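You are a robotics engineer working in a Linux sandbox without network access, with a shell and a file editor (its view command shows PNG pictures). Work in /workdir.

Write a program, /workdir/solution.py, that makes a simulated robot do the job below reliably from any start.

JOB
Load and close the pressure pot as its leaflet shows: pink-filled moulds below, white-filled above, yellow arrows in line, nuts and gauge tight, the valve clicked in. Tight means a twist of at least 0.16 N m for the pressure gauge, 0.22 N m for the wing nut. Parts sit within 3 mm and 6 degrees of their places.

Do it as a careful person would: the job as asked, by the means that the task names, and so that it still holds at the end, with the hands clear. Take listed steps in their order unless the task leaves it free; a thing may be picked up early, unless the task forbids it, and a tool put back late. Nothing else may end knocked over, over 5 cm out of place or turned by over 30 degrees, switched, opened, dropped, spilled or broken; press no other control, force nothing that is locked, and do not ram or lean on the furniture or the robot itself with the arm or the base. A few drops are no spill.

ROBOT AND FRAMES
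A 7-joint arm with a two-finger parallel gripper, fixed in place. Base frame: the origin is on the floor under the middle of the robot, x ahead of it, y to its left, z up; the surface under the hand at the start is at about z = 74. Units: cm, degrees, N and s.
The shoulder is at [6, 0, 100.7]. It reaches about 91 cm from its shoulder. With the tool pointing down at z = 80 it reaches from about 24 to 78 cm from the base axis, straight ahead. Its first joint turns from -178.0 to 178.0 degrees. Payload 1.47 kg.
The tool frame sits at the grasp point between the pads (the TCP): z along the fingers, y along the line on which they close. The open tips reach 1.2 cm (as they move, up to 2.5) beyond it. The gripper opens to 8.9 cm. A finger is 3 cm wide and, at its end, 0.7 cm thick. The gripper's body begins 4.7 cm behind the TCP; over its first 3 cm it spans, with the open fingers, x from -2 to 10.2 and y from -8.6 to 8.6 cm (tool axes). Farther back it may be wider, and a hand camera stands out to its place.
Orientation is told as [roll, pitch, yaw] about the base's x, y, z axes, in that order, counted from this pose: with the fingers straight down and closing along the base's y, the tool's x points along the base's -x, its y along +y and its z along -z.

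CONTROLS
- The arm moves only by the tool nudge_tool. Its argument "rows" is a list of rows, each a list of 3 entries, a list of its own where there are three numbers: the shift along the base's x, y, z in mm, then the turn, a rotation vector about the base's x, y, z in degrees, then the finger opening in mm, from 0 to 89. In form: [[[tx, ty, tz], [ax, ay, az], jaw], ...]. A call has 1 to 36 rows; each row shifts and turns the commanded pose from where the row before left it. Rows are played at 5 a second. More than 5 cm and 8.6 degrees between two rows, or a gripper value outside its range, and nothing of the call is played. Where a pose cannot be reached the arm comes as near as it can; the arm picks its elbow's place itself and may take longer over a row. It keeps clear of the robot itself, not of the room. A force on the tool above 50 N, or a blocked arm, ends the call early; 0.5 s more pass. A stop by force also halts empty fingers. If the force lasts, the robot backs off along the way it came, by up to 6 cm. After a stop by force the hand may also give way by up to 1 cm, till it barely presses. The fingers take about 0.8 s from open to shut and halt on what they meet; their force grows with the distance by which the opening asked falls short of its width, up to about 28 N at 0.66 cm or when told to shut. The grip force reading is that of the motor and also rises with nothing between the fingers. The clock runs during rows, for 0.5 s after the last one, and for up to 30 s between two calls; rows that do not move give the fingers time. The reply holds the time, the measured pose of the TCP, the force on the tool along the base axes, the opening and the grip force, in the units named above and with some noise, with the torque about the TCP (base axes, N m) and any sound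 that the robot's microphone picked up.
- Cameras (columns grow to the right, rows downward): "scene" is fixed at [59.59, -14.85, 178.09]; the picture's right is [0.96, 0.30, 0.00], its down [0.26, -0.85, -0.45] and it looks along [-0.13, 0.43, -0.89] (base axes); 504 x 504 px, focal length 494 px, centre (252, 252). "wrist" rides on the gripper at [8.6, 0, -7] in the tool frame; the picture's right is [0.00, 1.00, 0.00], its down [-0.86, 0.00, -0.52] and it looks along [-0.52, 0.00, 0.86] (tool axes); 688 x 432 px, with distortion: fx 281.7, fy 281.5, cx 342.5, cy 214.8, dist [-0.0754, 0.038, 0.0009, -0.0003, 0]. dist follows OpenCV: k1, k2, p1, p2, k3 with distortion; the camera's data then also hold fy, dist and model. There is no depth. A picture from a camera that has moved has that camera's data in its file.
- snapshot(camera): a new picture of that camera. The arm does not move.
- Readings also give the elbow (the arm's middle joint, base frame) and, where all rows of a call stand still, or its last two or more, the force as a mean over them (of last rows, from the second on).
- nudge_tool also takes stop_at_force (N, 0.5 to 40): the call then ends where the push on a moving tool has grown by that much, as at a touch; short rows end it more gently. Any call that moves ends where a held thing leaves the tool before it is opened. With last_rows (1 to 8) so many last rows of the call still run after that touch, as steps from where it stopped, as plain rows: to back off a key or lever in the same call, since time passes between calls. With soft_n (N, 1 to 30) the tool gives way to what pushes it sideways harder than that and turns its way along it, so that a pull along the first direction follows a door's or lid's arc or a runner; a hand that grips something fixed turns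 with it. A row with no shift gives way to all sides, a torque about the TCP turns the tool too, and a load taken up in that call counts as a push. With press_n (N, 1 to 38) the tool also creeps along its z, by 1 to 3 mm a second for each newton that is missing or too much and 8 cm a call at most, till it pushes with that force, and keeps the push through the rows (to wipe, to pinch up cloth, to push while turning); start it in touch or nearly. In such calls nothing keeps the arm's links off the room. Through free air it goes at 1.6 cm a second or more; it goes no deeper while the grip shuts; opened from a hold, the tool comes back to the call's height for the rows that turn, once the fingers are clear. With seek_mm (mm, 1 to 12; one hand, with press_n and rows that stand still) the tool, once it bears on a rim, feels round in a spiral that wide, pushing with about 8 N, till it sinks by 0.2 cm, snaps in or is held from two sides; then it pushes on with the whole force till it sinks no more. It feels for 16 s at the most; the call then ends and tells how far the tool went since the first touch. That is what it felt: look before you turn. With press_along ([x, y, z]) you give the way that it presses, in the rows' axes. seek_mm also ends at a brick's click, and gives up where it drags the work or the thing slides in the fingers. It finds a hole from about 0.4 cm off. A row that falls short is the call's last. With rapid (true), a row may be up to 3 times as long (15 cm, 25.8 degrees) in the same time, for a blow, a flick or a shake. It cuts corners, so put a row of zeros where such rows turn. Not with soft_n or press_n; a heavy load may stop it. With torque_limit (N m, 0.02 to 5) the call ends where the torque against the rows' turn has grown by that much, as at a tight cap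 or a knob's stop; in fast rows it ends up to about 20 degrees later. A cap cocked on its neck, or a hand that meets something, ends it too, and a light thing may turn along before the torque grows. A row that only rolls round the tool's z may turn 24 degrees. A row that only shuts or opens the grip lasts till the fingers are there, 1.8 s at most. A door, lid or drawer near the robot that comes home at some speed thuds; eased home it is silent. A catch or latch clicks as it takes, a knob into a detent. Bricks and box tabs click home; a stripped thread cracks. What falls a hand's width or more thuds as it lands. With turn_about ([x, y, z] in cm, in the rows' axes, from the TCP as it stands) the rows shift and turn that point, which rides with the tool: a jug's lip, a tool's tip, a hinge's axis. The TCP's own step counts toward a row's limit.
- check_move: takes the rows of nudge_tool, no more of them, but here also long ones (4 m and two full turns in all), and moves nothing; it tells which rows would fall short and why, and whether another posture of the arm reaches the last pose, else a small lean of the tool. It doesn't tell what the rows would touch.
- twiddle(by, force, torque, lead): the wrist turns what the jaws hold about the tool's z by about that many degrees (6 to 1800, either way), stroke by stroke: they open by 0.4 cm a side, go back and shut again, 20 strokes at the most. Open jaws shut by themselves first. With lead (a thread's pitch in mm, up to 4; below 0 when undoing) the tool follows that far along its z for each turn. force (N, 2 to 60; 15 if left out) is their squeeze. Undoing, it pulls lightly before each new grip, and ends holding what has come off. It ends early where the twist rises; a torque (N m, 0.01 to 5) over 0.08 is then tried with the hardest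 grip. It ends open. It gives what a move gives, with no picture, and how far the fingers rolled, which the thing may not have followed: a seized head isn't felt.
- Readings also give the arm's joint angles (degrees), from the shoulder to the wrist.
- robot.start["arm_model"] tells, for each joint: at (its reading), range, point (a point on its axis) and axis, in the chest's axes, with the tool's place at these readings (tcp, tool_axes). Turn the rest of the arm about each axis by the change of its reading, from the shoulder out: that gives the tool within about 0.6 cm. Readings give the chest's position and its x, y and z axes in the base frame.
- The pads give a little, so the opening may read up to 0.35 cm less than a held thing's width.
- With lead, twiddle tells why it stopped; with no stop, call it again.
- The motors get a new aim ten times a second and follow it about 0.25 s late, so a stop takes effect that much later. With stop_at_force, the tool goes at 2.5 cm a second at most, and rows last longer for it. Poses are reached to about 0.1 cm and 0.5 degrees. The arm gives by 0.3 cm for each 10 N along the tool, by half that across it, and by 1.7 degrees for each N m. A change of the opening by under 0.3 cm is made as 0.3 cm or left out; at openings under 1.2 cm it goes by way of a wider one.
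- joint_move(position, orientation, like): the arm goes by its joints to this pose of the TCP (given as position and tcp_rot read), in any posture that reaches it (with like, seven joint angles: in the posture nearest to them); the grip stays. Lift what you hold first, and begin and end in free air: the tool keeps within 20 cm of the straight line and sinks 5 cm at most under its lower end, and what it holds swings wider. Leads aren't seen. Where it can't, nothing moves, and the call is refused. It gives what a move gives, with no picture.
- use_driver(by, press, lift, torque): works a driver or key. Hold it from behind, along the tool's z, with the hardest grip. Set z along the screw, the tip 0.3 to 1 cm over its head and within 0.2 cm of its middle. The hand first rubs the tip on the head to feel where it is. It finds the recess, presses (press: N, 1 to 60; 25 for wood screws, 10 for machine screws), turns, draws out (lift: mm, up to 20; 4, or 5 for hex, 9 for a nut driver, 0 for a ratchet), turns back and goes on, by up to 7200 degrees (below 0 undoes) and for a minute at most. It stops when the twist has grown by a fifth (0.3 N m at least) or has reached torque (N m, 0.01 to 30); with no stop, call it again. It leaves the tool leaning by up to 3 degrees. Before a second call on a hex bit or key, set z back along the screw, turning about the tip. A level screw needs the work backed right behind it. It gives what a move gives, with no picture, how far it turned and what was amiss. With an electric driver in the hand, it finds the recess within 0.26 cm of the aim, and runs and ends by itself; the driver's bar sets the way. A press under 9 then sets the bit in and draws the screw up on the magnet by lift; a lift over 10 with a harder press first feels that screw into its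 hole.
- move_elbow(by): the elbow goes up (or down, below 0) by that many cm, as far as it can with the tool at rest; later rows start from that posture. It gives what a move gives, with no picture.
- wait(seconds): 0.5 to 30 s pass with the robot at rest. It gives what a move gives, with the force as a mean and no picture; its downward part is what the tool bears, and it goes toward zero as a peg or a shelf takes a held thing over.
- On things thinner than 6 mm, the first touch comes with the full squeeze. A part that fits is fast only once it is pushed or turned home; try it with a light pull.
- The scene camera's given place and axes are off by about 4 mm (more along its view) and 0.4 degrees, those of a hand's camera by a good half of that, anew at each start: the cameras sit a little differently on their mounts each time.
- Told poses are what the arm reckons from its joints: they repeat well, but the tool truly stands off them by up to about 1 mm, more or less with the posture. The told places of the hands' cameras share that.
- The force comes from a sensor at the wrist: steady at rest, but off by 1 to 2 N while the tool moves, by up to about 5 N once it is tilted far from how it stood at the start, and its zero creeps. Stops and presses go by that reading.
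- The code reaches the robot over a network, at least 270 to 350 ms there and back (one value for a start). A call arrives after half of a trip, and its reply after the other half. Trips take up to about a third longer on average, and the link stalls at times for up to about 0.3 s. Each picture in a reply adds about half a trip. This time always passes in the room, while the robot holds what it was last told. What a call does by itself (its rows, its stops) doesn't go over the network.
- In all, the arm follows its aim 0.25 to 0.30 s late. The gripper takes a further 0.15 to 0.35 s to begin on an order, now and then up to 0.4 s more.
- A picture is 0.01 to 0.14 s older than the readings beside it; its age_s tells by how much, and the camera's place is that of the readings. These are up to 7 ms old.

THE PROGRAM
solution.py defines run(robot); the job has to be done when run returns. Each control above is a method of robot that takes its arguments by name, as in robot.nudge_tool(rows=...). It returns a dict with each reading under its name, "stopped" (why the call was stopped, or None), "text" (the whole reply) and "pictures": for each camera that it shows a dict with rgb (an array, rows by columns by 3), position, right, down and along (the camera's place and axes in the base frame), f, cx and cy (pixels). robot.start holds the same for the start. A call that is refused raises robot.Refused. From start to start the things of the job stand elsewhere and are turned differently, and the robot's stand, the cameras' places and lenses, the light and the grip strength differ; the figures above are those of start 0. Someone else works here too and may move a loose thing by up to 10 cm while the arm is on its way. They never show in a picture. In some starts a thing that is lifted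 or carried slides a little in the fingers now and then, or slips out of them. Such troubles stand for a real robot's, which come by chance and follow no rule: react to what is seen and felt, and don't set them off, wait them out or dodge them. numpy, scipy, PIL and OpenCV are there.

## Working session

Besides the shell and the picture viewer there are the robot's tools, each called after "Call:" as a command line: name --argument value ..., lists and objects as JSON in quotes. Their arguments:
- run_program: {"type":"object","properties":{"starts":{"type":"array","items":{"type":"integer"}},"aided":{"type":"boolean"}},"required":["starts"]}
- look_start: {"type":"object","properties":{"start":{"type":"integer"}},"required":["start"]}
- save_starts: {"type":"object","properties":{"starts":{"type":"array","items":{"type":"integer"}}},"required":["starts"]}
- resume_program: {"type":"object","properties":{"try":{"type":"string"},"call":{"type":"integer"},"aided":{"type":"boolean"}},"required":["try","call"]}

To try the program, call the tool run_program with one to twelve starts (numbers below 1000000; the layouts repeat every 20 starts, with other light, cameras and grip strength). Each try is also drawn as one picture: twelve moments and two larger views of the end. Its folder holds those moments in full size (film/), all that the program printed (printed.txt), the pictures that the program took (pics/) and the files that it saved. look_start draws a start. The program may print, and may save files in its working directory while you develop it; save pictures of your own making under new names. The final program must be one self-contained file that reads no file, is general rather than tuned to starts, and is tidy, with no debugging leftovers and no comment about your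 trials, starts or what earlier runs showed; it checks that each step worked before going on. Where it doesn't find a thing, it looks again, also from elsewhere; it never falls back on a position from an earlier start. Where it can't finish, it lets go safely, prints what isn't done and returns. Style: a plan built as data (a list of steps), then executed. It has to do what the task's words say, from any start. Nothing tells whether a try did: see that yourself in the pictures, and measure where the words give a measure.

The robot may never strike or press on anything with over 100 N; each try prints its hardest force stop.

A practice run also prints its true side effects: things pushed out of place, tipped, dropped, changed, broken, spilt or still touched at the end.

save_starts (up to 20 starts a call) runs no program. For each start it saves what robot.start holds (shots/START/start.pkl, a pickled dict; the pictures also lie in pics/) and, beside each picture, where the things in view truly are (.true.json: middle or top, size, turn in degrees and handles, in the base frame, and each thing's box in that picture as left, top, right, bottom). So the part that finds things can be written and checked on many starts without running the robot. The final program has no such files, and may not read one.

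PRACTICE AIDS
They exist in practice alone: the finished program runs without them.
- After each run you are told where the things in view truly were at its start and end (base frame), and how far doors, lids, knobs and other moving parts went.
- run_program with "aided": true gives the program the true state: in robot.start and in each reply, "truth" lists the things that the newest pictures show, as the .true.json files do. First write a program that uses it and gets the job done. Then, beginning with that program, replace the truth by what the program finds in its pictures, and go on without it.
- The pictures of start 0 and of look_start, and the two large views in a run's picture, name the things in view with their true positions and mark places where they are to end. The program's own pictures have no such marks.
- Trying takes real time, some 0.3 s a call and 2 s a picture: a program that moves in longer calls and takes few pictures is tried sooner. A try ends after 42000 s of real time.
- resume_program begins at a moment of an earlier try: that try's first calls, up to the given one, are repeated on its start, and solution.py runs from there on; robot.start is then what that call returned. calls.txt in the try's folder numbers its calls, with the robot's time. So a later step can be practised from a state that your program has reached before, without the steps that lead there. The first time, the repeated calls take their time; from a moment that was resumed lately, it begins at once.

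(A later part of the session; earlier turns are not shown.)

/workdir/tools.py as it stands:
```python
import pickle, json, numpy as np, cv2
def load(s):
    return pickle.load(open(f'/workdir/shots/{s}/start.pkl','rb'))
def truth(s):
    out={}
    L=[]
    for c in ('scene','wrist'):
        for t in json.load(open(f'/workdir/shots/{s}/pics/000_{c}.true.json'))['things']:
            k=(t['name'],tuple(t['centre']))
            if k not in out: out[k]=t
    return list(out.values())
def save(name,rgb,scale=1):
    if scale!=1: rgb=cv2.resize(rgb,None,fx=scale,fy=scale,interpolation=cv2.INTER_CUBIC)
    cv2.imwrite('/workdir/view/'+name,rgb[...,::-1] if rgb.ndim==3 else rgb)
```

View /workdir/view/a.png

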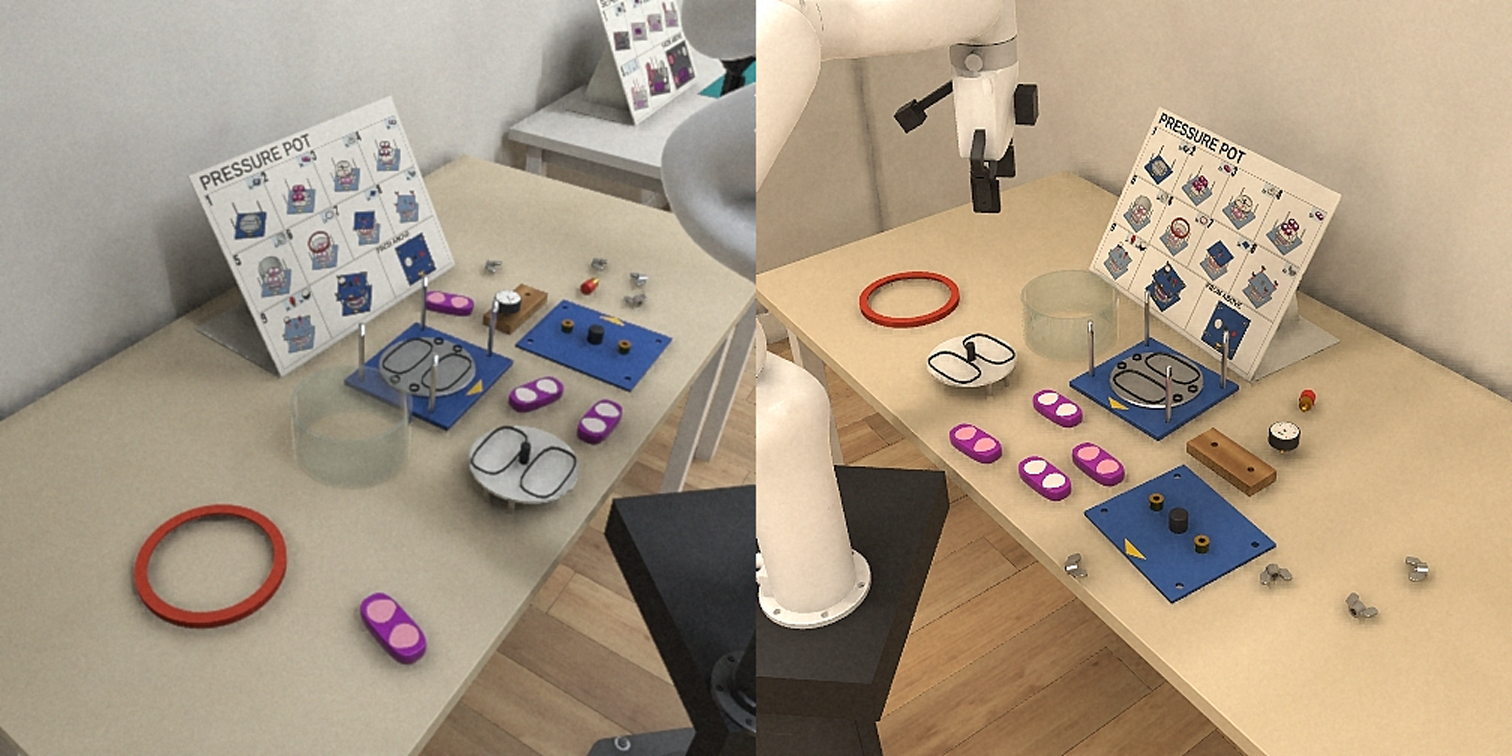

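```bash
cd /workdir && cat >> tools.py <<'E'
def ray(pic,uv):
    uv=np.atleast_2d(np.array(uv,float))
    K=np.array([[pic['f'],0,pic['cx']],[0,pic.get('fy',pic['f']),pic['cy']],[0,0,1]])
    n=cv2.undistortPoints(uv[:,None],K,np.array(pic.get('dist',[0,0,0,0,0]),float))[:,0]
    return n[:,:1]*np.array(pic['right'])+n[:,1:]*np.array(pic['down'])+np.array(pic['along'])
def hit(pic,uv,z):
    d=ray(pic,uv); p=np.array(pic['position'])
    return p+d*((z-p[2])/d[:,2])[:,None]
E
python3 -c "
from tools import *
p=load(0)['pictures']['scene']
a=hit(p,[[840/3,331/3],[1133/3,665/3],[1310/3,560/3]],74); print(a, np.linalg.norm(a[0]-a[1]))
for z in range(90,110,2):
  b=hit(p,[[1014/3,16/3],[1393/3,366/3]],z); print(z,b.round(1).tolist(),np.linalg.norm(b[0]-b[1]))
"
```

```text
[[38.63764088 78.93860329 74.        ]
 [70.95416926 51.88696518 74.        ]
 [83.28882024 66.38743205 74.        ]] 42.14438433183844
90 [[46.7, 104.3, 90.0], [83.3, 73.7, 90.0]] 47.69641537244238
92 [[47.0, 101.6, 92.0], [82.8, 71.7, 92.0]] 46.61351344549398
94 [[47.3, 98.8, 94.0], [82.2, 69.7, 94.0]] 45.53061151854559
96 [[47.6, 96.1, 96.0], [81.7, 67.7, 96.0]] 44.447709591597196
98 [[47.9, 93.4, 98.0], [81.2, 65.6, 98.0]] 43.364807664648794
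100 [[48.2, 90.7, 100.0], [80.6, 63.6, 100.0]] 42.2819057377004
102 [[48.5, 88.0, 102.0], [80.1, 61.6, 102.0]] 41.19900381075198
104 [[48.7, 85.3, 104.0], [79.5, 59.6, 104.0]] 40.11610188380357
106 [[49.0, 82.6, 106.0], [79.0, 57.6, 106.0]] 39.03319995685518
108 [[49.3, 79.9, 108.0], [78.5, 55.6, 108.0]] 37.950298029906776
```

```bash
cd /workdir && mkdir -p dev && cat > dev/x_lib.py <<'E'
import numpy as np, cv2, pickle
from scipy.spatial.transform import Rotation as Rot
R0=np.diag([-1.,1,-1])
def rv(v): return Rot.from_rotvec(np.radians(v)).as_matrix()
def Rz(a): return rv([0,0,a])
def Ry(a): return rv([0,a,0])
def Rx(a): return rv([a,0,0])
def from_rpy(r): return Rot.from_euler('xyz',r,degrees=True).as_matrix()@R0
def to_rpy(R): return Rot.from_matrix(R@R0).as_euler('xyz',degrees=True).tolist()
def ori(yaw,pitch=0,roll=0): return Rz(yaw)@Ry(pitch)@Rx(roll)@R0
CAM=np.array([8.6,0,-7.]); ALONG=np.array([-0.5168,0,0.8562])
class A:
    def __init__(s,robot):
        s.r=robot; s.jaw=89; s.up(robot.start); s.log=[]
    def up(s,o):
        s.o=o; s.p=np.array(o['position']); s.R=from_rpy(o['tcp_rot']); s.q=o['joint angles']; return o
    def rows(s,p,R,step=4.5,astep=8,jaw=None):
        if jaw is not None: s.jaw=jaw
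        d=np.array(p)-s.p; w=np.degrees(Rot.from_matrix(R@s.R.T).as_rotvec())
        n=max(1,int(np.ceil(max(np.linalg.norm(d)/step,np.linalg.norm(w)/astep))))
        return [[(d*10/n).tolist(),(w/n).tolist(),s.jaw]]*n
    def go(s,p,R=None,step=4.5,jaw=None,**k):
        R=s.R if R is None else R
        rows=s.rows(p,R,step,jaw=jaw)
        o=s.up(s.r.nudge_tool(rows=rows[:36],**k)); s.show('go',p,R); return o
    def show(s,n,p=None,R=None):
        o=s.o
        e='' if p is None else f"err {np.round(s.p-p,2)} {np.degrees(Rot.from_matrix(R@s.R.T).magnitude()):.2f}"
        print(n,o['t'],o['position'],o['tcp_rot'],e,'F',o['ft_force'],'T',o['ft_torque'],'w',o['grip_width'],o['gripper_force'],'q',o['joint angles'],o['stopped'],list(o.get('pictures',{})),[l for l in o['text'].split('\n') if l.split(':')[0] not in ('t','position','tcp_rot','ft_force','ft_torque','grip_width','gripper_force','joint angles','elbow','chest position','chest axes')])
    def jm(s,p,R,like=None):
        k={} if like is None else {'like':like}
        o=s.up(s.r.joint_move(position=list(map(float,p)),orientation=to_rpy(R),**k)); s.show('jm',p,R); return o
    def grip(s,w):
        s.jaw=w
        o=s.up(s.r.nudge_tool(rows=[[[0,0,0],[0,0,0],w]])); s.show('grip'); return o
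    def snap(s,name,cam='wrist'):
        o=s.r.snapshot(camera=cam); p=dict(o['pictures'][cam]); p['tcp']=s.p; p['R']=s.R; p['truth']=o.get('truth')
        pickle.dump(p,open(name+'.pkl','wb')); return p
    def look(s,name,tgt,dist,yaw,pitch=0):
        R=ori(yaw,pitch); p=np.array(tgt)-R@ALONG*dist-R@CAM
        if np.linalg.norm(p[:2]-s.p[:2])>6 or np.degrees(Rot.from_matrix(R@s.R.T).magnitude())>20:
            s.go([s.p[0],s.p[1],max(s.p[2],96)])
            s.go([p[0],p[1],max(p[2],96)],R)
        s.go(p,R); return s.snap(name)
E
cat dev/x_lib.py > solution.py; cat >> solution.py <<'E'
def run(robot):
    a=A(robot)
    n=np.array([.642,.767,0]); u=np.array([.767,-.642,0])
    bot=np.array([54.8,65.4,74]); top=np.array([64.4,77.1,100])
    a.look('leaf',(bot+top)/2,30,50,-25)
    for i,(du,f) in enumerate([(-10,.68),(10,.68),(10,.35),(-10,.35),(-10,.2),(10,.2)]):
        a.look(f'leaf{i}',bot+(top-bot)*f+u*du,16.5,50,-25)
    a.look('base0',[47.8,49.3,75],24,45,25)
    a.look('base1',[47.8,49.3,75],24,45,-10)
    a.look('shelf0',[17.4,48.1,78],18,70,15)
    a.look('shelf1',[17.4,48.1,77],20,100,-30)
    a.look('barrel0',[33.2,63.6,78],22,65,0)
    a.look('seal0',[16.2,77.1,74.5],20,80,0)
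    a.look('mould0',[40.7,33.2,75],14,40,0)
    a.look('lid0',[50.1,17,75],18,45,15)
    a.look('lid1',[50.1,17,76],16,45,-20)
    a.look('block0',[61.2,32.9,75],15,45,10)
    a.look('gauge0',[62.6,42.8,76],15,20,-20)
    a.look('valve0',[75.5,40.7,75],13.5,20,0)
    a.look('nut0',[63.9,-2.7,75],13,0,10)
    a.look('nut1',[63.9,-2.7,75],14,-60,-10)
    a.look('nut2',[63.9,-2.7,75],14,100,-10)
E
```

```text
(no output)
```

Call:
run_program --starts '[0]' --aided true

```text
start 0: the program ran to its end; ended at 118 s after 88 calls; force stops 0; side effects: none; picture: runs/003_start0/film.png
truly, at the start (base frame, cm): pressure pot base middle [47.8, 49.3, 79.4], turned 135.0 degrees; pot shelf middle [17.4, 48.1, 76.9], turned -46.0 degrees; pink-filled mould middle [23.3, 36.2, 74.8], turned -40.0 degrees; pink-filled mould middle [40.7, 33.2, 74.8], turned 52.0 degrees; white-filled mould middle [34.1, 26.1, 74.8], turned -42.0 degrees; white-filled mould middle [34.3, 39.7, 74.8], turned -16.0 degrees; pot barrel middle [33.2, 63.6, 77.7], turned 42.0 degrees; pot seal middle [16.2, 77.1, 74.5], turned 152.0 degrees; pot lid middle [50.1, 17.0, 75.4], turned -136.0 degrees; pressure gauge middle [62.6, 42.8, 75.8], turned -6.0 degrees; air valve middle [75.5, 40.7, 75.1], turned -19.0 degrees; wing nut middle [63.9, -2.7, 74.8], turned 30.0 degrees; wing nut middle [72.8, 27.5, 74.8], turned 137.0 degrees; wing nut middle [60.5, 3.6, 74.8], turned 104.0 degrees; wing nut middle [77.7, 22.8, 74.8], turned 2.0 degrees; drilled block middle [61.2, 32.9, 74.9], turned -45.0 degrees
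truly, at the end (base frame, cm): pressure pot base middle [47.8, 49.3, 79.4], turned 135.0 degrees; pot shelf middle [17.4, 48.1, 76.9], turned -46.0 degrees; pink-filled mould middle [23.3, 36.2, 74.8], turned -40.0 degrees; pink-filled mould middle [40.7, 33.2, 74.8], turned 52.0 degrees; white-filled mould middle [34.1, 26.1, 74.8], turned -42.0 degrees; white-filled mould middle [34.3, 39.7, 74.8], turned -16.0 degrees; pot barrel middle [33.2, 63.6, 77.7], turned 42.0 degrees; pot seal middle [16.2, 77.1, 74.5], turned 152.0 degrees; pot lid middle [50.1, 17.0, 75.4], turned -136.0 degrees; pressure gauge middle [62.6, 42.8, 75.8], turned -6.0 degrees; air valve middle [75.5, 40.7, 75.1], turned -19.0 degrees; wing nut middle [63.9, -2.7, 74.8], turned 30.0 degrees; wing nut middle [72.8, 27.5, 74.8], turned 137.0 degrees; wing nut middle [60.5, 3.6, 74.8], turned 104.0 degrees; wing nut middle [77.7, 22.8, 74.8], turned 2.0 degrees; drilled block middle [61.2, 32.9, 74.9], turned -45.0 degrees
.02] [-0.1, -11.9, 19.8] err [-0.15 -0.04  0.02] 0.00 F [-0.3, 0.0, -0.2] T [0.0, -0.06, 0.0] w 8.89 0.0 q [22.3, 75.0, 97.7, 24.6, -96.3, 96.3, -153.1] None [] ["joints allow a turn about the tool's z of: [330.0, -20.0]"]
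go 102.0 [66.6, -2.49, 96.04] [0.0, 10.0, 0.2] err [0.13 0.21 0.04] 0.20 F [0.2, 0.1, -0.1] T [-0.01, 0.03, 0.0] w 8.89 0.1 q [-34.5, 77.7, 108.6, 56.7, -84.8, 121.2, -153.7] None [] ["joints allow a turn about the tool's z of: [330.0, -20.0]"]
go 104.5 [66.48, -2.89, 78.78] [0.1, 9.9, -0.3] err [ 0.01 -0.19  0.04] 0.35 F [0.2, 0.1, 0.1] T [-0.01, 0.03, 0.0] w 8.89 0.1 q [-43.5, 94.0, 100.9, 73.4, -91.9, 107.8, -149.6] None [] ["joints allow a turn about the tool's z of: [320.0, -20.0]"]
go 106.8 [66.51, -2.84, 96.02] [0.1, 9.9, -0.3] err [0.03 0.05 0.02] 0.00 F [0.1, 0.3, 0.0] T [-0.05, 0.01, 0.0] w 8.89 0.1 q [-35.3, 77.7, 108.5, 57.4, -84.4, 120.9, -153.2] None [] ["joints allow a turn about the tool's z of: [330.0, -20.0]"]
go 109.2 [64.09, -3.14, 95.97] [0.0, -10.1, -59.8] err [-0.05 -0.03 -0.03] 0.22 F [0.1, 0.0, -0.2] T [0.01, 0.01, 0.01] w 8.89 0.1 q [-52.7, 79.8, 109.9, 91.0, -89.4, 111.1, -82.0] None [] ["joints allow a turn about the tool's z of: [250.0, -90.0]"]
go 110.8 [64.11, -3.05, 80.17] [-0.1, -10.0, -60.1] err [-0.03  0.06  0.02] 0.15 F [0.0, -0.3, 0.0] T [0.06, 0.0, 0.01] w 8.89 0.0 q [-57.2, 93.0, 98.1, 100.5, -101.3, 100.7, -78.5] None [] ["joints allow a turn about the tool's z of: [260.0, -90.0]"]
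go 112.9 [64.1, -3.03, 95.99] [-0.2, -9.9, -60.1] err [-0.01  0.02 -0.01] 0.14 F [0.1, -0.2, -0.1] T [0.02, 0.01, 0.0] w 8.89 0.0 q [-52.1, 80.5, 110.6, 90.6, -90.1, 112.2, -81.6] None [] ["joints allow a turn about the tool's z of: [250.0, -90.0]"]
go 116.3 [63.97, -2.59, 95.98] [0.0, -9.7, 32.9] err [ 0.15 -0.36 -0.02] 67.10 F [-0.1, -0.1, -0.3] T [0.02, -0.03, 0.0] w 8.89 0.0 q [-58.0, 87.9, 115.3, 94.5, -86.5, 105.4, -175.3] None [] ['out of reach, approached as far as the arm can: row 13 (row 13: joint 7 at its end (1 is at the shoulder); short by 0.0 cm and 6.0 degrees)', "joints allow a turn about the tool's z of: [350.0, 0.0]"]
go 117.3 [63.97, -2.58, 95.98] [0.0, -9.7, 32.8] err [ 0.15 -0.35 15.83] 67.20 F [-0.2, -0.1, -0.3] T [0.02, -0.05, 0.0] w 8.89 0.0 q [-58.0, 87.9, 115.3, 94.5, -86.5, 105.4, -175.2] None [] ['out of reach, approached as far as the arm can: row 1 (row 1: joint 7 at its end (1 is at the shoulder); short by 1.8 cm and 7.0 degrees)', "joints allow a turn about the tool's z of: [350.0, 0.0]"]
```

```bash
cd /workdir && ls runs/003_start0 runs/003_start0/* | head -70; cut -c1-330 runs/003_start0/printed.txt | head -50
```

```text
runs/003_start0/barrel0.pkl
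runs/003_start0/base0.pkl
runs/003_start0/base1.pkl
runs/003_start0/block0.pkl
runs/003_start0/calls.txt
runs/003_start0/film.png
runs/003_start0/gauge0.pkl
runs/003_start0/leaf.pkl
runs/003_start0/leaf0.pkl
runs/003_start0/leaf1.pkl
runs/003_start0/leaf2.pkl
runs/003_start0/leaf3.pkl
runs/003_start0/leaf4.pkl
runs/003_start0/leaf5.pkl
runs/003_start0/lid0.pkl
runs/003_start0/lid1.pkl
runs/003_start0/mould0.pkl
runs/003_start0/nut0.pkl
runs/003_start0/nut1.pkl
runs/003_start0/nut2.pkl
runs/003_start0/printed.txt
runs/003_start0/seal0.pkl
runs/003_start0/shelf0.pkl
runs/003_start0/shelf1.pkl
runs/003_start0/solution.py
runs/003_start0/valve0.pkl

runs/003_start0:
barrel0.pkl
base0.pkl
base1.pkl
block0.pkl
calls.txt
film
film.png
gauge0.pkl
leaf.pkl
leaf0.pkl
leaf1.pkl
leaf2.pkl
leaf3.pkl
leaf4.pkl
leaf5.pkl
lid0.pkl
lid1.pkl
mould0.pkl
nut0.pkl
nut1.pkl
nut2.pkl
pics
printed.txt
seal0.pkl
shelf0.pkl
shelf1.pkl
solution.py
valve0.pkl

runs/003_start0/film:
00_0s.png
01_11s.png
02_23s.png
03_35s.png
04_46s.png
05_57s.png
06_63s.png
07_74s.png
08_86s.png
09_97s.png
10_109s.png
11_118s.png
go 0.9 [36.47, 28.48, 109.66] [0.0, 0.0, -0.1] err [-0.01  0.01  0.  ] 0.00 F [-0.1, 0.0, 0.2] T [0.0, -0.02, 0.01] w 8.89 0.1 q [41.2, -11.7, 1.6, 108.0, 0.3, 83.6, -137.1] None [] ['mean force: [-0.02, 0.02, -0.03]', "joints allow a turn about the tool's z of: [320.0, -40.0]"]
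go 4.1 [50.55, 60.39, 101.19] [-0.2, -24.8, 49.9] err [ 0.05 -0.02  0.17] 0.33 F [-0.4, 0.1, -0.1] T [-0.01, -0.07, -0.03] w 8.89 0.1 q [47.2, 40.1, 11.5, 62.2, -11.8, 53.9, -170.5] None [] ["joints allow a turn about the tool's z of: [360.0, -10.0]"]
go 6.0 [50.42, 60.46, 100.86] [0.3, -25.1, 50.2] err [-0.08  0.05 -0.16] 0.44 F [-0.3, 0.0, -0.1] T [0.01, -0.06, -0.02] w 8.89 0.2 q [46.8, 39.7, 11.9, 63.5, -11.5, 52.6, -170.9] None [] ["joints allow a turn about the tool's z of: [360.0, -10.0]"]
go 7.4 [50.42, 60.45, 100.87] [0.3, -25.1, 50.2] err [ 0.   -0.01  0.01] 0.00 F [-0.3, 0.1, -0.2] T [0.0, -0.06, -0.02] w 8.89 0.0 q [46.8, 39.7, 11.9, 63.6, -11.5, 52.6, -170.9] None [] ['mean force: [-0.36, 0.05, -0.23]', "joints allow a turn about the tool's z of: [360.0, -10.0]"]
go 8.9 [50.81, 65.68, 99.96] [0.2, -25.1, 50.2] err [ -0.95 -11.84   1.79] 0.35 F [-0.2, 0.1, -0.2] T [0.0, -0.05, -0.02] w 8.89 0.1 q [54.8, 62.7, 6.8, 24.2, -9.2, 68.4, -172.1] None [] ['out of reach, approached as far as the arm can: row 2 (row 2: the arm is stretched; short by 3.3 cm and 0.0 degrees)', "joints allow a turn a
go 9.9 [50.75, 65.77, 99.96] [0.3, -25.2, 50.2] err [ -1.01 -11.75   1.79] 0.47 F [-0.6, 0.1, 0.0] T [-0.01, -0.08, -0.04] w 8.89 0.0 q [55.0, 63.0, 6.7, 23.7, -9.1, 68.4, -172.1] None [] ['out of reach, approached as far as the arm can: row 1 (row 1: the arm is stretched; short by 4.0 cm and 0.0 degrees)', "joints allow a turn 
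go 11.3 [50.75, 65.77, 99.96] [0.3, -25.2, 50.2] err [0. 0. 0.] 0.00 F [-0.4, -0.1, -0.3] T [0.03, -0.07, -0.02] w 8.89 0.2 q [54.9, 63.0, 6.7, 23.8, -9.1, 68.4, -172.1] None [] ['mean force: [-0.43, 0.0, -0.27]', "joints allow a turn about the tool's z of: [350.0, 0.0]"]
go 12.4 [51.03, 65.61, 99.87] [0.3, -25.1, 50.2] err [-16.07   0.93   1.7 ] 0.44 F [-0.5, 0.2, -0.3] T [-0.01, -0.09, -0.04] w 8.89 0.0 q [54.7, 63.2, 6.7, 23.5, -9.0, 68.5, -172.3] None [] ['out of reach, approached as far as the arm can: row 1 (row 1: joint 7 at its end (1 is at the shoulder); short by 3.9 cm and 0.0 degrees)'
go 13.4 [51.14, 65.52, 99.84] [0.2, -25.2, 50.2] err [-15.96   0.84   1.67] 0.39 F [-0.3, 0.1, -0.2] T [-0.01, -0.05, -0.02] w 8.89 0.0 q [54.7, 61.2, 5.4, 27.1, -7.7, 66.7, -172.5] None [] ['out of reach, approached as far as the arm can: row 1 (row 1: joint 7 at its end (1 is at the shoulder); short by 3.8 cm and 0.0 degrees)'
go 14.8 [51.14, 65.53, 99.85] [0.2, -25.2, 50.2] err [0.   0.01 0.01] 0.00 F [-0.2, 0.0, -0.3] T [0.01, -0.04, -0.02] w 8.89 0.1 q [54.7, 61.3, 5.4, 27.1, -7.7, 66.7, -172.5] None [] ['mean force: [-0.36, 0.05, -0.37]', "joints allow a turn about the tool's z of: [350.0, 0.0]"]
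go 15.8 [52.35, 64.9, 99.5] [0.2, -25.3, 49.8] err [-11.59   4.08   3.5 ] 0.37 F [0.1, 0.0, -0.5] T [0.02, -0.02, -0.01] w 8.89 0.1 q [54.3, 63.9, 3.6, 22.8, -5.7, 68.2, -173.8] None [] ['out of reach, approached as far as the arm can: row 1 (row 1: joint 7 at its end (1 is at the shoulder); short by 2.2 cm and 0.0 degrees)', "j
go 17.2 [55.07, 63.86, 96.92] [0.2, -25.5, 49.9] err [-8.87  3.04  7.33] 0.53 F [-0.6, -0.2, 0.0] T [0.04, -0.09, -0.03] w 8.89 0.1 q [52.0, 67.5, 4.1, 20.7, -5.3, 66.5, -176.2] None [] ['out of reach, approached as far as the arm can: row 2 (row 2: joint 7 at its end (1 is at the shoulder); short by 4.0 cm and 0.0 degrees)', "j
go 18.6 [55.05, 63.87, 96.93] [0.2, -25.5, 49.9] err [-0.02  0.01  0.01] 0.00 F [-0.5, 0.1, -0.4] T [0.02, -0.08, -0.03] w 8.89 0.1 q [52.0, 67.5, 4.1, 20.7, -5.3, 66.5, -176.2] None [] ['mean force: [-0.4, 0.12, -0.32]', "joints allow a turn about the tool's z of: [360.0, 0.0]"]
go 19.7 [54.65, 64.15, 96.84] [0.2, -25.5, 49.9] err [ 6.05 -9.51  0.84] 0.53 F [-0.5, 0.1, -0.4] T [0.0, -0.1, -0.03] w 8.89 0.0 q [52.5, 68.7, 4.1, 18.6, -5.4, 67.4, -175.9] None [] ['out of reach, approached as far as the arm can: row 1 (row 1: joint 7 at its end (1 is at the shoulder); short by 3.4 cm and 0.0 degrees)', "joi
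go 21.5 [53.56, 65.48, 95.7] [-0.1, -25.8, 50.0] err [ 4.96 -8.18  6.11] 0.81 F [-0.4, 0.2, -0.3] T [-0.01, -0.07, -0.03] w 8.89 0.1 q [53.8, 68.0, 3.7, 22.0, -6.0, 64.4, -174.2] None [] ['out of reach, approached as far as the arm can: row 1 (row 1: joint 7 at its end (1 is at the shoulder); short by 2.3 cm and 0.0 degrees)', "
go 23.1 [53.5, 65.41, 95.91] [-0.1, -25.8, 50.0] err [-0.06 -0.07 -0.09] 0.00 F [-0.6, 0.1, -0.5] T [0.01, -0.1, -0.04] w 8.89 0.0 q [54.2, 65.0, 1.3, 27.0, -3.7, 62.3, -174.5] None [] ["joints allow a turn about the tool's z of: [350.0, 0.0]"]
go 24.9 [52.69, 66.14, 95.87] [-0.1, -26.0, 50.0] err [ 5.53 -5.76 -0.13] 1.00 F [-0.5, 0.0, -0.3] T [0.01, -0.09, -0.03] w 8.89 0.0 q [55.2, 67.0, 1.2, 23.5, -4.0, 63.6, -173.7] None [] ['out of reach, approached as far as the arm can: row 1 (row 1: joint 7 at its end (1 is at the shoulder); short by 2.1 cm and 0.0 degrees)', "
go 26.1 [49.32, 69.32, 90.0] [0.1, -25.6, 50.3] err [ 2.16 -2.58  4.31] 0.70 F [-0.3, 0.1, -0.4] T [0.01, -0.08, -0.03] w 8.89 0.0 q [59.9, 69.8, -4.1, 28.0, 0.1, 56.9, -171.0] None [] ['out of reach, approached as far as the arm can: row 2 (row 2: the arm is stretched; short by 1.1 cm and 0.0 degrees)', "joints allow a turn abo
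go 27.7 [49.23, 69.11, 91.98] [0.2, -25.7, 50.3] err [-0.09 -0.21 -4.02] 0.14 F [-0.4, -0.1, 0.2] T [0.02, -0.07, -0.02] w 8.89 0.0 q [59.8, 69.6, -4.0, 25.1, 0.2, 59.9, -171.2] None [] ['out of reach, approached as far as the arm can: row 1 (row 1: the arm is stretched; short by 1.1 cm and 0.0 degrees)', "joints allow a turn ab
go 29.4 [57.37, 62.75, 94.35] [0.2, -25.5, 50.0] err [-5.13  3.69 -1.65] 0.54 F [-0.6, 0.2, -0.3] T [0.0, -0.11, -0.04] w 8.89 0.1 q [48.1, 70.4, 15.1, 20.2, -15.5, 64.6, -176.4] None [] ['out of reach, approached as far as the arm can: row 3 (row 3: joint 7 at its end (1 is at the shoulder); short by 2.2 cm and 0.0 degrees)', "
go 31.6 [62.47, 59.01, 85.88] [-0.2, -25.0, 50.2] err [-0.03 -0.05  0.19] 0.21 F [-0.5, 0.2, -0.4] T [-0.01, -0.1, -0.04] w 8.89 0.1 q [37.1, 72.0, 29.0, 33.7, -29.9, 53.2, -176.3] None [] ["joints allow a turn about the tool's z of: [360.0, 0.0]"]
go 33.4 [62.41, 58.9, 90.34] [-0.2, -25.2, 50.2] err [-0.06 -0.11 -5.66] 0.20 F [-0.5, 0.1, -0.6] T [0.01, -0.09, -0.03] w 8.89 0.1 q [37.8, 74.4, 41.9, 23.5, -41.8, 62.7, -176.4] None [] ['out of reach, approached as far as the arm can: row 2 (row 2: joint 7 at its end (1 is at the shoulder); short by 2.3 cm and 0.0 degrees)', 
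go 35.2 [61.82, 58.55, 90.42] [0.1, -23.5, 49.9] err [12.41  7.64 -5.58] 48.73 F [-0.7, 0.0, -0.3] T [0.03, -0.1, -0.03] w 8.89 0.2 q [37.5, 73.7, 42.9, 24.1, -42.4, 64.8, -175.8] None [] ['out of reach, approached as far as the arm can: row 1 (row 1: joint 7 at its end (1 is at the shoulder); short by 1.7 cm and 6.0 degrees)', 
go 36.2 [61.06, 58.04, 90.25] [0.0, -21.1, 49.5] err [11.65  7.13  1.36] 46.31 F [-0.7, 0.5, -0.3] T [-0.05, -0.1, -0.04] w 8.89 0.0 q [38.3, 73.5, 42.3, 23.2, -41.8, 67.9, -175.5] None [] ['out of reach, approached as far as the arm can: row 1 (row 1: joint 7 at its end (1 is at the shoulder); short by 1.2 cm and 4.0 degrees)',
go 37.8 [60.98, 57.87, 92.15] [0.0, -21.4, 49.3] err [-0.08 -0.17 -3.85] 0.36 F [-0.2, 0.0, -0.3] T [0.01, -0.05, -0.01] w 8.89 0.1 q [38.8, 72.3, 41.1, 22.0, -40.3, 69.4, -176.0] None [] ['out of reach, approached as far as the arm can: row 1 (row 1: joint 7 at its end (1 is at the shoulder); short by 1.0 cm and 0.0 degrees)', 
go 39.9 [43.47, 44.9, 95.9] [-0.1, -10.4, 45.3] err [-0.02 -0.09 -0.1 ] 0.50 F [0.1, 0.1, -0.2] T [-0.03, 0.0, 0.0] w 8.89 0.0 q [-9.9, 41.6, 78.9, 99.3, -48.4, 67.2, -145.2] None [] ["joints allow a turn about the tool's z of: [340.0, -40.0]"]
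go 41.1 [43.47, 45.05, 87.74] [0.1, -9.6, 45.0] err [-0.02  0.06  0.06] 0.41 F [-0.3, 0.0, 0.2] T [0.02, -0.04, -0.01] w 8.89 0.2 q [-6.4, 46.1, 71.0, 103.9, -54.3, 59.0, -141.3] None [] ["joints allow a turn about the tool's z of: [350.0, -40.0]"]
go 42.8 [43.47, 45.01, 96.0] [0.2, -9.7, 44.9] err [ 0.   -0.04  0.  ] 0.16 F [-0.5, 0.2, 0.1] T [-0.04, -0.06, -0.01] w 8.89 0.1 q [-9.2, 41.8, 78.6, 98.3, -47.8, 68.0, -145.3] None [] ["joints allow a turn about the tool's z of: [340.0, -40.0]"]
go 44.8 [17.99, 49.5, 95.89] [-0.3, 15.1, 70.0] err [ 0.08 -0.01 -0.11] 0.32 F [0.3, 0.1, -0.3] T [-0.02, 0.03, 0.0] w 8.89 0.0 q [23.5, 45.2, 76.6, 87.6, -36.4, 95.2, -147.9] None [] ["joints allow a turn about the tool's z of: [350.0, -40.0]"]
go 46.2 [17.79, 49.49, 86.44] [0.0, 14.9, 70.0] err [-0.12 -0.02  0.13] 0.10 F [0.0, 0.3, 0.4] T [-0.02, 0.0, 0.0] w 8.89 0.1 q [23.0, 51.3, 72.2, 96.3, -42.5, 84.3, -145.1] None [] ["joints allow a turn about the tool's z of: [350.0, -40.0]"]
go 48.2 [17.8, 49.53, 96.02] [0.0, 14.8, 70.1] err [0.01 0.04 0.02] 0.14 F [0.3, 0.1, 0.1] T [-0.01, 0.05, -0.01] w 8.89 0.0 q [23.2, 45.0, 76.9, 87.9, -36.2, 94.8, -147.9] None [] ["joints allow a turn about the tool's z of: [350.0, -40.0]"]
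go 50.5 [18.6, 41.59, 96.0] [0.3, -30.0, 99.9] err [ 0.06 -0.04  0.  ] 0.26 F [0.1, 0.1, -0.3] T [0.0, 0.0, 0.0] w 8.89 0.0 q [-36.8, 63.0, 111.5, 144.5, -63.6, 50.1, -167.4] None [] ["joints allow a turn about the tool's z of: [360.0, -10.0]"]
go 51.9 [18.57, 41.58, 84.86] [0.1, -29.9, 100.0] err [ 0.03 -0.05 -0.04] 0.14 F [0.0, 0.1, 0.2] T [-0.05, -0.02, -0.01] w 8.89 0.0 q [-30.3, 58.8, 89.4, 148.0, -84.2, 35.0, -158.8] None [] ["joints allow a turn about the tool's z of: [360.0, -10.0]"]
go 53.9 [18.54, 41.59, 96.07] [-0.2, -29.9, 100.1] err [-0.03  0.01  0.07] 0.26 F [-0.2, 0.3, -0.1] T [-0.03, -0.03, -0.02] w 8.89 0.0 q [-37.3, 61.7, 111.9, 144.6, -62.8, 49.3, -167.7] None [] ["joints allow a turn about the tool's z of: [360.0, -10.0]"]
go 56.0 [32.01, 61.12, 96.06] [0.1, 0.4, 64.9] err [-0.02  0.03  0.06] 0.42 F [-0.2, 0.4, -0.4] T [-0.05, -0.03, 0.01] w 8.89 0.0 q [40.0, 57.2, 63.4, 52.5, -48.5, 92.2, -159.7] None [] ["joints allow a turn about the tool's z of: [350.0, -20.0]"]
go 57.3 [32.08, 61.1, 89.75] [0.2, -0.1, 65.0] err [ 0.05  0.01 -0.09] 0.22 F [0.0, 0.0, 0.1] T [0.0, 0.0, 0.0] w 8.89 0.0 q [34.6, 60.0, 64.5, 63.3, -51.7, 83.5, -156.3] None [] ["joints allow a turn about the tool's z of: [350.0, -20.0]"]
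go 59.0 [32.08, 61.08, 95.94] [-0.1, -0.3, 65.1] err [ 0.   -0.02 -0.06] 0.37 F [0.0, 0.1, -0.3] T [-0.02, 0.0, 0.0] w 8.89 0.0 q [38.5, 56.9, 64.5, 54.7, -49.3, 90.9, -159.1] None [] ["joints allow a turn about the tool's z of: [350.0, -20.0]"]
go 61.0 [25.51, 66.74, 96.04] [-0.2, -0.7, 70.9] err [ 9.61 -8.65  0.04] 9.13 F [-0.1, 0.1, 0.0] T [-0.01, -0.01, 0.0] w 8.89 0.1 q [65.1, 67.1, 56.4, 20.4, -51.7, 100.2, -168.7] None [] ['out of reach, approached as far as the arm can: row 3 (row 3: the arm is stretched; short by 4.3 cm and 3.0 degrees)', "joints allow a turn a
go 62.7 [23.54, 68.18, 93.77] [-0.6, -1.1, 72.6] err [ 7.64 -7.21  9.15] 7.51 F [0.1, 0.0, -0.1] T [0.0, 0.0, -0.01] w 8.89 0.1 q [67.3, 68.5, 52.3, 21.1, -48.8, 97.0, -168.7] None [] ['out of reach, approached as far as the arm can: row 1 (row 1: joint 7 at its end (1 is at the shoulder); short by 1.1 cm and 1.0 degrees)', "joi
go 64.3 [23.48, 68.04, 94.88] [-0.6, -1.5, 72.4] err [-0.06 -0.14 -1.12] 0.45 F [0.0, 0.2, 0.1] T [-0.03, -0.01, 0.01] w 8.89 0.1 q [67.1, 67.3, 51.9, 21.5, -48.1, 97.3, -168.4] None [] ['out of reach, approached as far as the arm can: row 1 (row 1: the arm is stretched; short by 1.1 cm and 0.0 degrees)', "joints allow a turn ab
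go 67.2 [41.67, 34.14, 95.98] [0.4, -0.4, 40.2] err [-0.08  0.06 -0.02] 0.60 F [0.1, -0.2, 0.1] T [0.03, 0.03, 0.0] w 8.89 0.0 q [-30.5, 45.1, 94.2, 109.5, -45.8, 78.7, -143.9] None [] ["joints allow a turn about the tool's z of: [340.0, -40.0]"]
go 68.9 [41.76, 33.98, 79.86] [-0.3, 0.3, 39.7] err [ 0.01 -0.1  -0.13] 0.52 F [0.0, 0.1, -0.1] T [0.0, 0.0, 0.0] w 8.89 0.0 q [-22.0, 52.9, 74.6, 117.8, -60.5, 62.5, -136.5] None [] ["joints allow a turn about the tool's z of: [350.0, -40.0]"]
go 71.1 [41.77, 34.07, 96.13] [-0.3, 0.2, 39.7] err [0.01 0.09 0.13] 0.10 F [0.0, -0.1, -0.3] T [0.01, 0.0, 0.0] w 8.89 0.2 q [-29.6, 44.9, 93.9, 108.5, -45.9, 80.0, -143.4] None [] ["joints allow a turn about the tool's z of: [340.0, -40.0]"]
go 72.9 [51.21, 18.07, 95.99] [0.4, 15.1, 45.4] err [ 0.05  0.01 -0.01] 0.50 F [-0.1, 0.0, 0.3] T [0.01, -0.01, 0.0] w 8.89 0.1 q [-35.3, 48.5, 86.2, 93.8, -45.6, 99.4, -170.2] None [] ["joints allow a turn about the tool's z of: [360.0, -10.0]"]
go 74.3 [51.1, 18.06, 83.2] [-0.4, 15.2, 45.1] err [-0.06  0.   -0.11] 0.48 F [0.1, 0.4, 0.2] T [-0.04, 0.01, 0.0] w 8.89 0.1 q [-34.2, 56.9, 77.4, 103.8, -55.5, 86.9, -164.9] None [] ["joints allow a turn about the tool's z of: [360.0, -10.0]"]
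go 76.4 [51.14, 18.09, 96.14] [-0.4, 14.9, 44.6] err [0.04 0.03 0.14] 0.58 F [0.1, 0.0, 0.4] T [0.01, -0.01, 0.0] w 8.89 0.1 q [-35.5, 48.5, 86.8, 94.2, -46.2, 99.6, -169.1] None [] ["joints allow a turn about the tool's z of: [360.0, -10.0]"]
go 78.3 [48.66, 15.54, 95.89] [0.0, -19.9, 45.2] err [-0.04 -0.06 -0.11] 0.22 F [-0.3, -0.1, -0.2] T [0.02, -0.06, 0.0] w 8.89 0.0 q [-77.3, 61.5, 109.8, 133.7, -61.7, 64.3, -164.2] None [] ["joints allow a turn about the tool's z of: [360.0, -10.0]"]
go 79.8 [48.7, 15.65, 82.51] [0.0, -19.8, 45.2] err [0.   0.05 0.1 ] 0.28 F [-0.2, 0.2, -0.2] T [-0.02, -0.04, -0.02] w 8.89 0.0 q [-71.5, 63.2, 87.8, 139.2, -81.4, 50.1, -157.0] None [] ["joints allow a turn about the tool's z of: [360.0, -20.0]"]
go 81.6 [48.74, 15.57, 95.95] [-0.1, -20.1, 45.1] err [ 0.04 -0.08 -0.05] 0.34 F [-0.2, -0.2, -0.2] T [0.04, -0.04, -0.02] w 8.89 0.1 q [-77.3, 61.5, 109.9, 133.7, -61.9, 64.1, -164.0] None [] ["joints allow a turn about the tool's z of: [360.0, -10.0]"]
go 84.0 [61.59, 32.96, 96.05] [0.2, 8.0, 45.0] err [-0.92 -1.25  0.05] 2.01 F [0.1, -0.4, 0.4] T [0.06, -0.02, -0.01] w 8.89 0.0 q [9.9, 69.5, 88.2, 37.7, -74.9, 113.0, -175.5] None [] ['out of reach, approached as far as the arm can: row 6 (row 6: joint 7 at its end (1 is at the shoulder); short by 1.6 cm and 2.0 degrees)', "jo
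```

```bash
cd /workdir && cat >> tools.py <<'E'
def P(run,name):
    import glob
    d=glob.glob(f'/workdir/runs/{run:03d}_*')[0]
    return pickle.load(open(f'{d}/{name}.pkl','rb'))
def grid(ims,n):
    h=max(i.shape[0] for i in ims); w=max(i.shape[1] for i in ims)
    ims=[cv2.copyMakeBorder(i,0,h-i.shape[0],0,w-i.shape[1],cv2.BORDER_CONSTANT) for i in ims]
    while len(ims)%n: ims.append(ims[0]*0)
    return np.vstack([np.hstack(ims[i:i+n]) for i in range(0,len(ims),n)])
E
python3 -c "
from tools import *
save('a.png',P(3,'leaf1')['rgb'],2.2)
save('b.png',P(3,'leaf5')['rgb'],2.2)
save('c.png',P(3,'leaf4')['rgb'],2.2)
"
```

```text
(no output)
```

View /workdir/view/a.png

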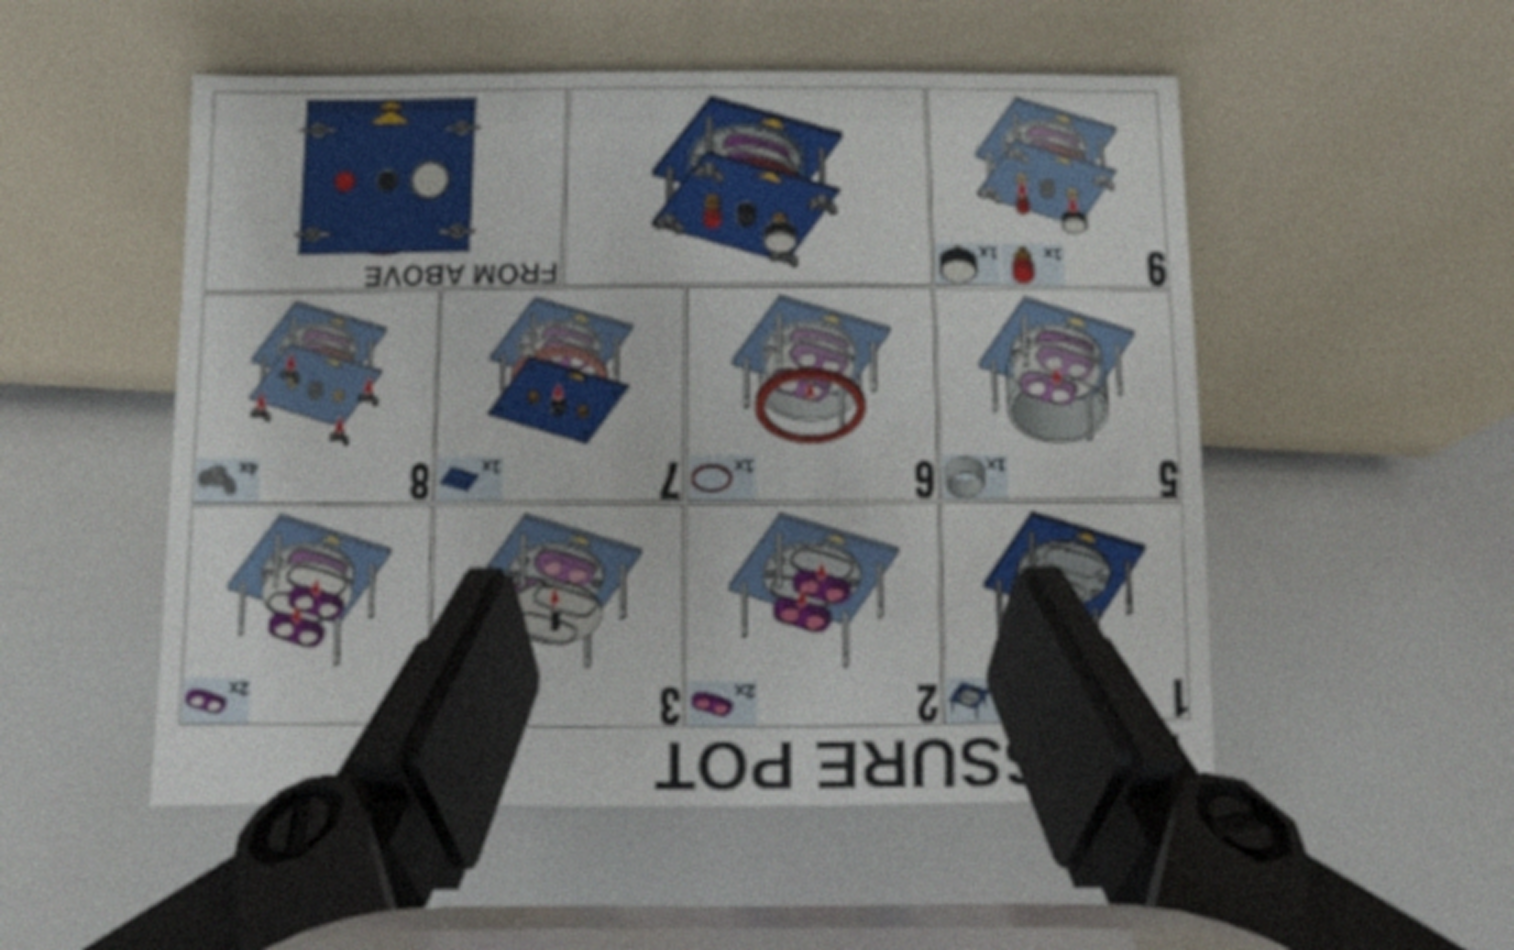

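View /workdir/view/b.png

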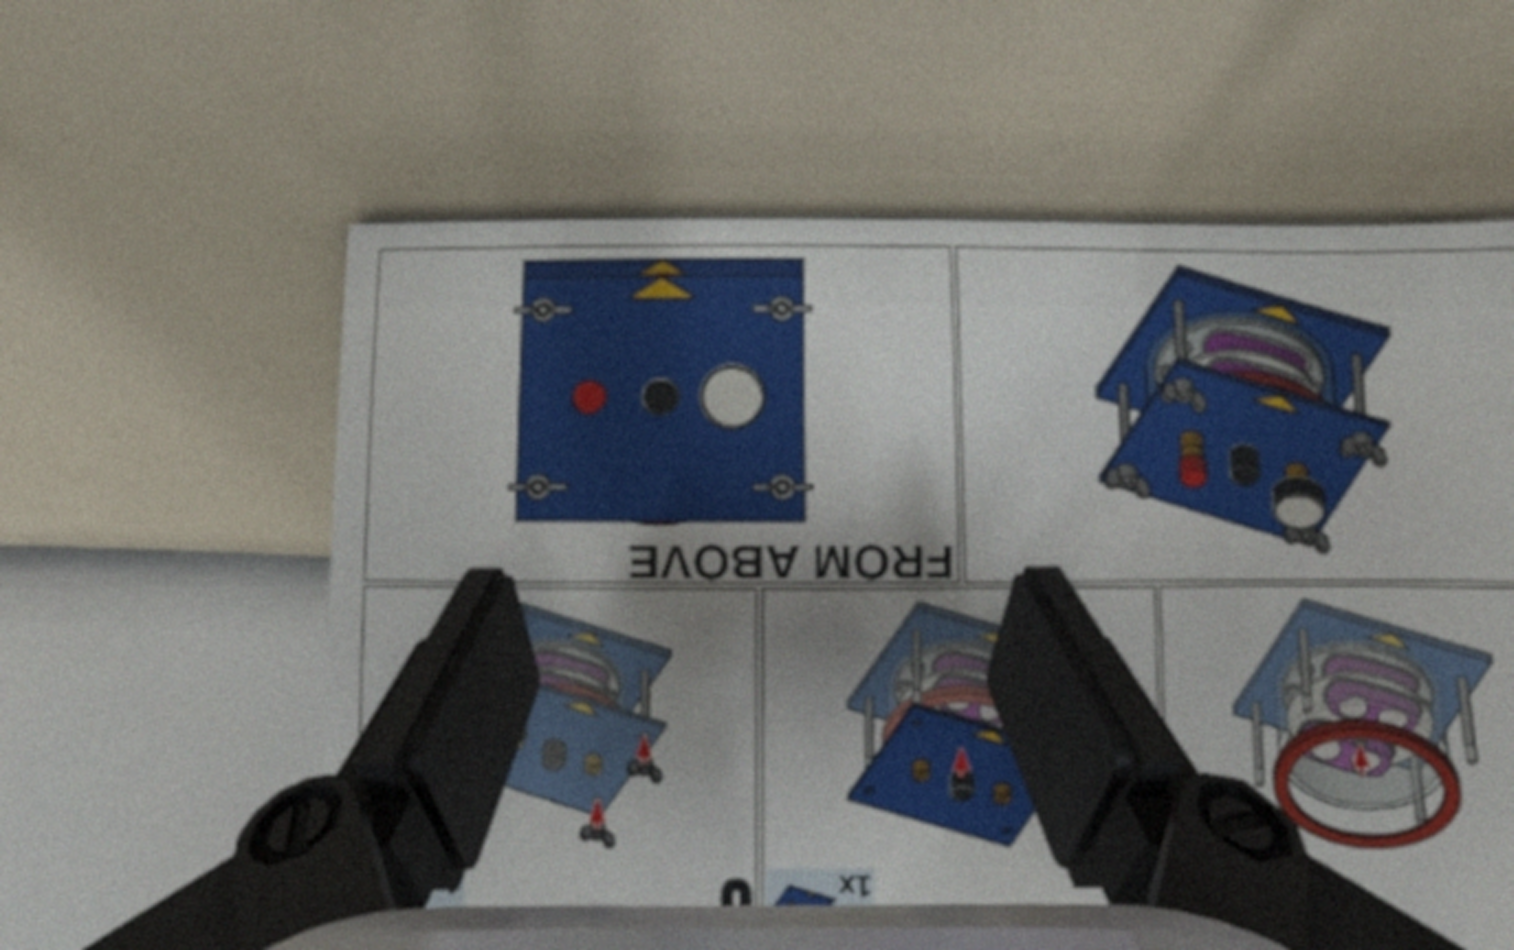

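View /workdir/view/c.png

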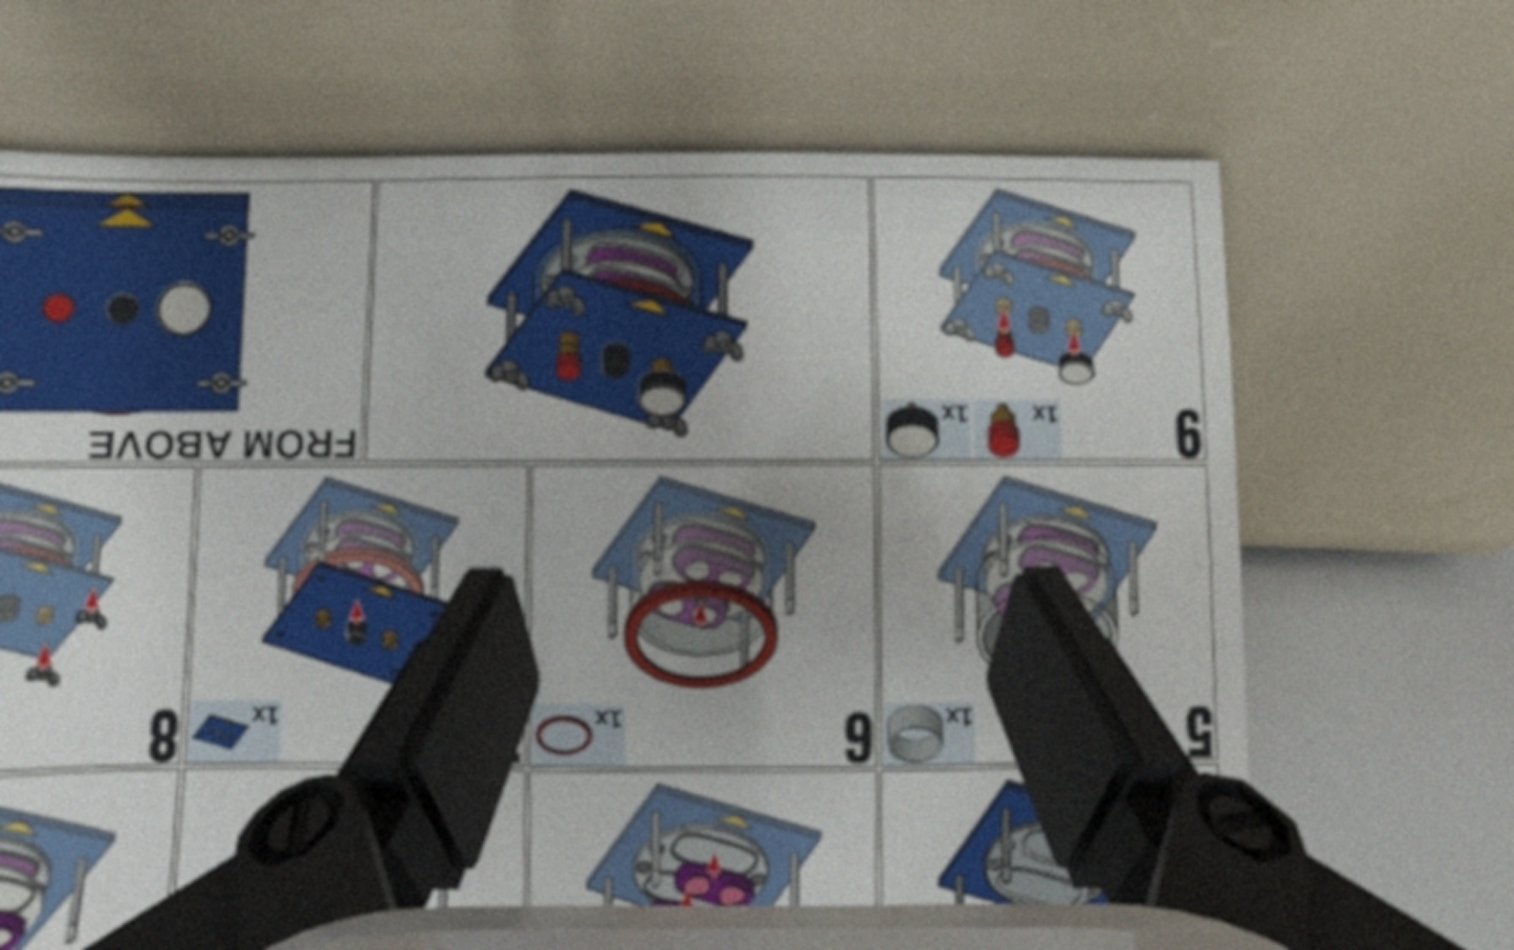

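```bash
cd /workdir && python3 -c "
from tools import *
def br(n): return np.clip(P(3,n)['rgb']*1.4,0,255).astype(np.uint8)
save('a.png',grid([br(n) for n in ('base0','base1','shelf0','shelf1','barrel0','seal0')],2),1.1)
save('b.png',grid([br(n) for n in ('mould0','lid0','lid1','block0','gauge0','valve0')],2),1.1)
"
```

```text
(no output)
```

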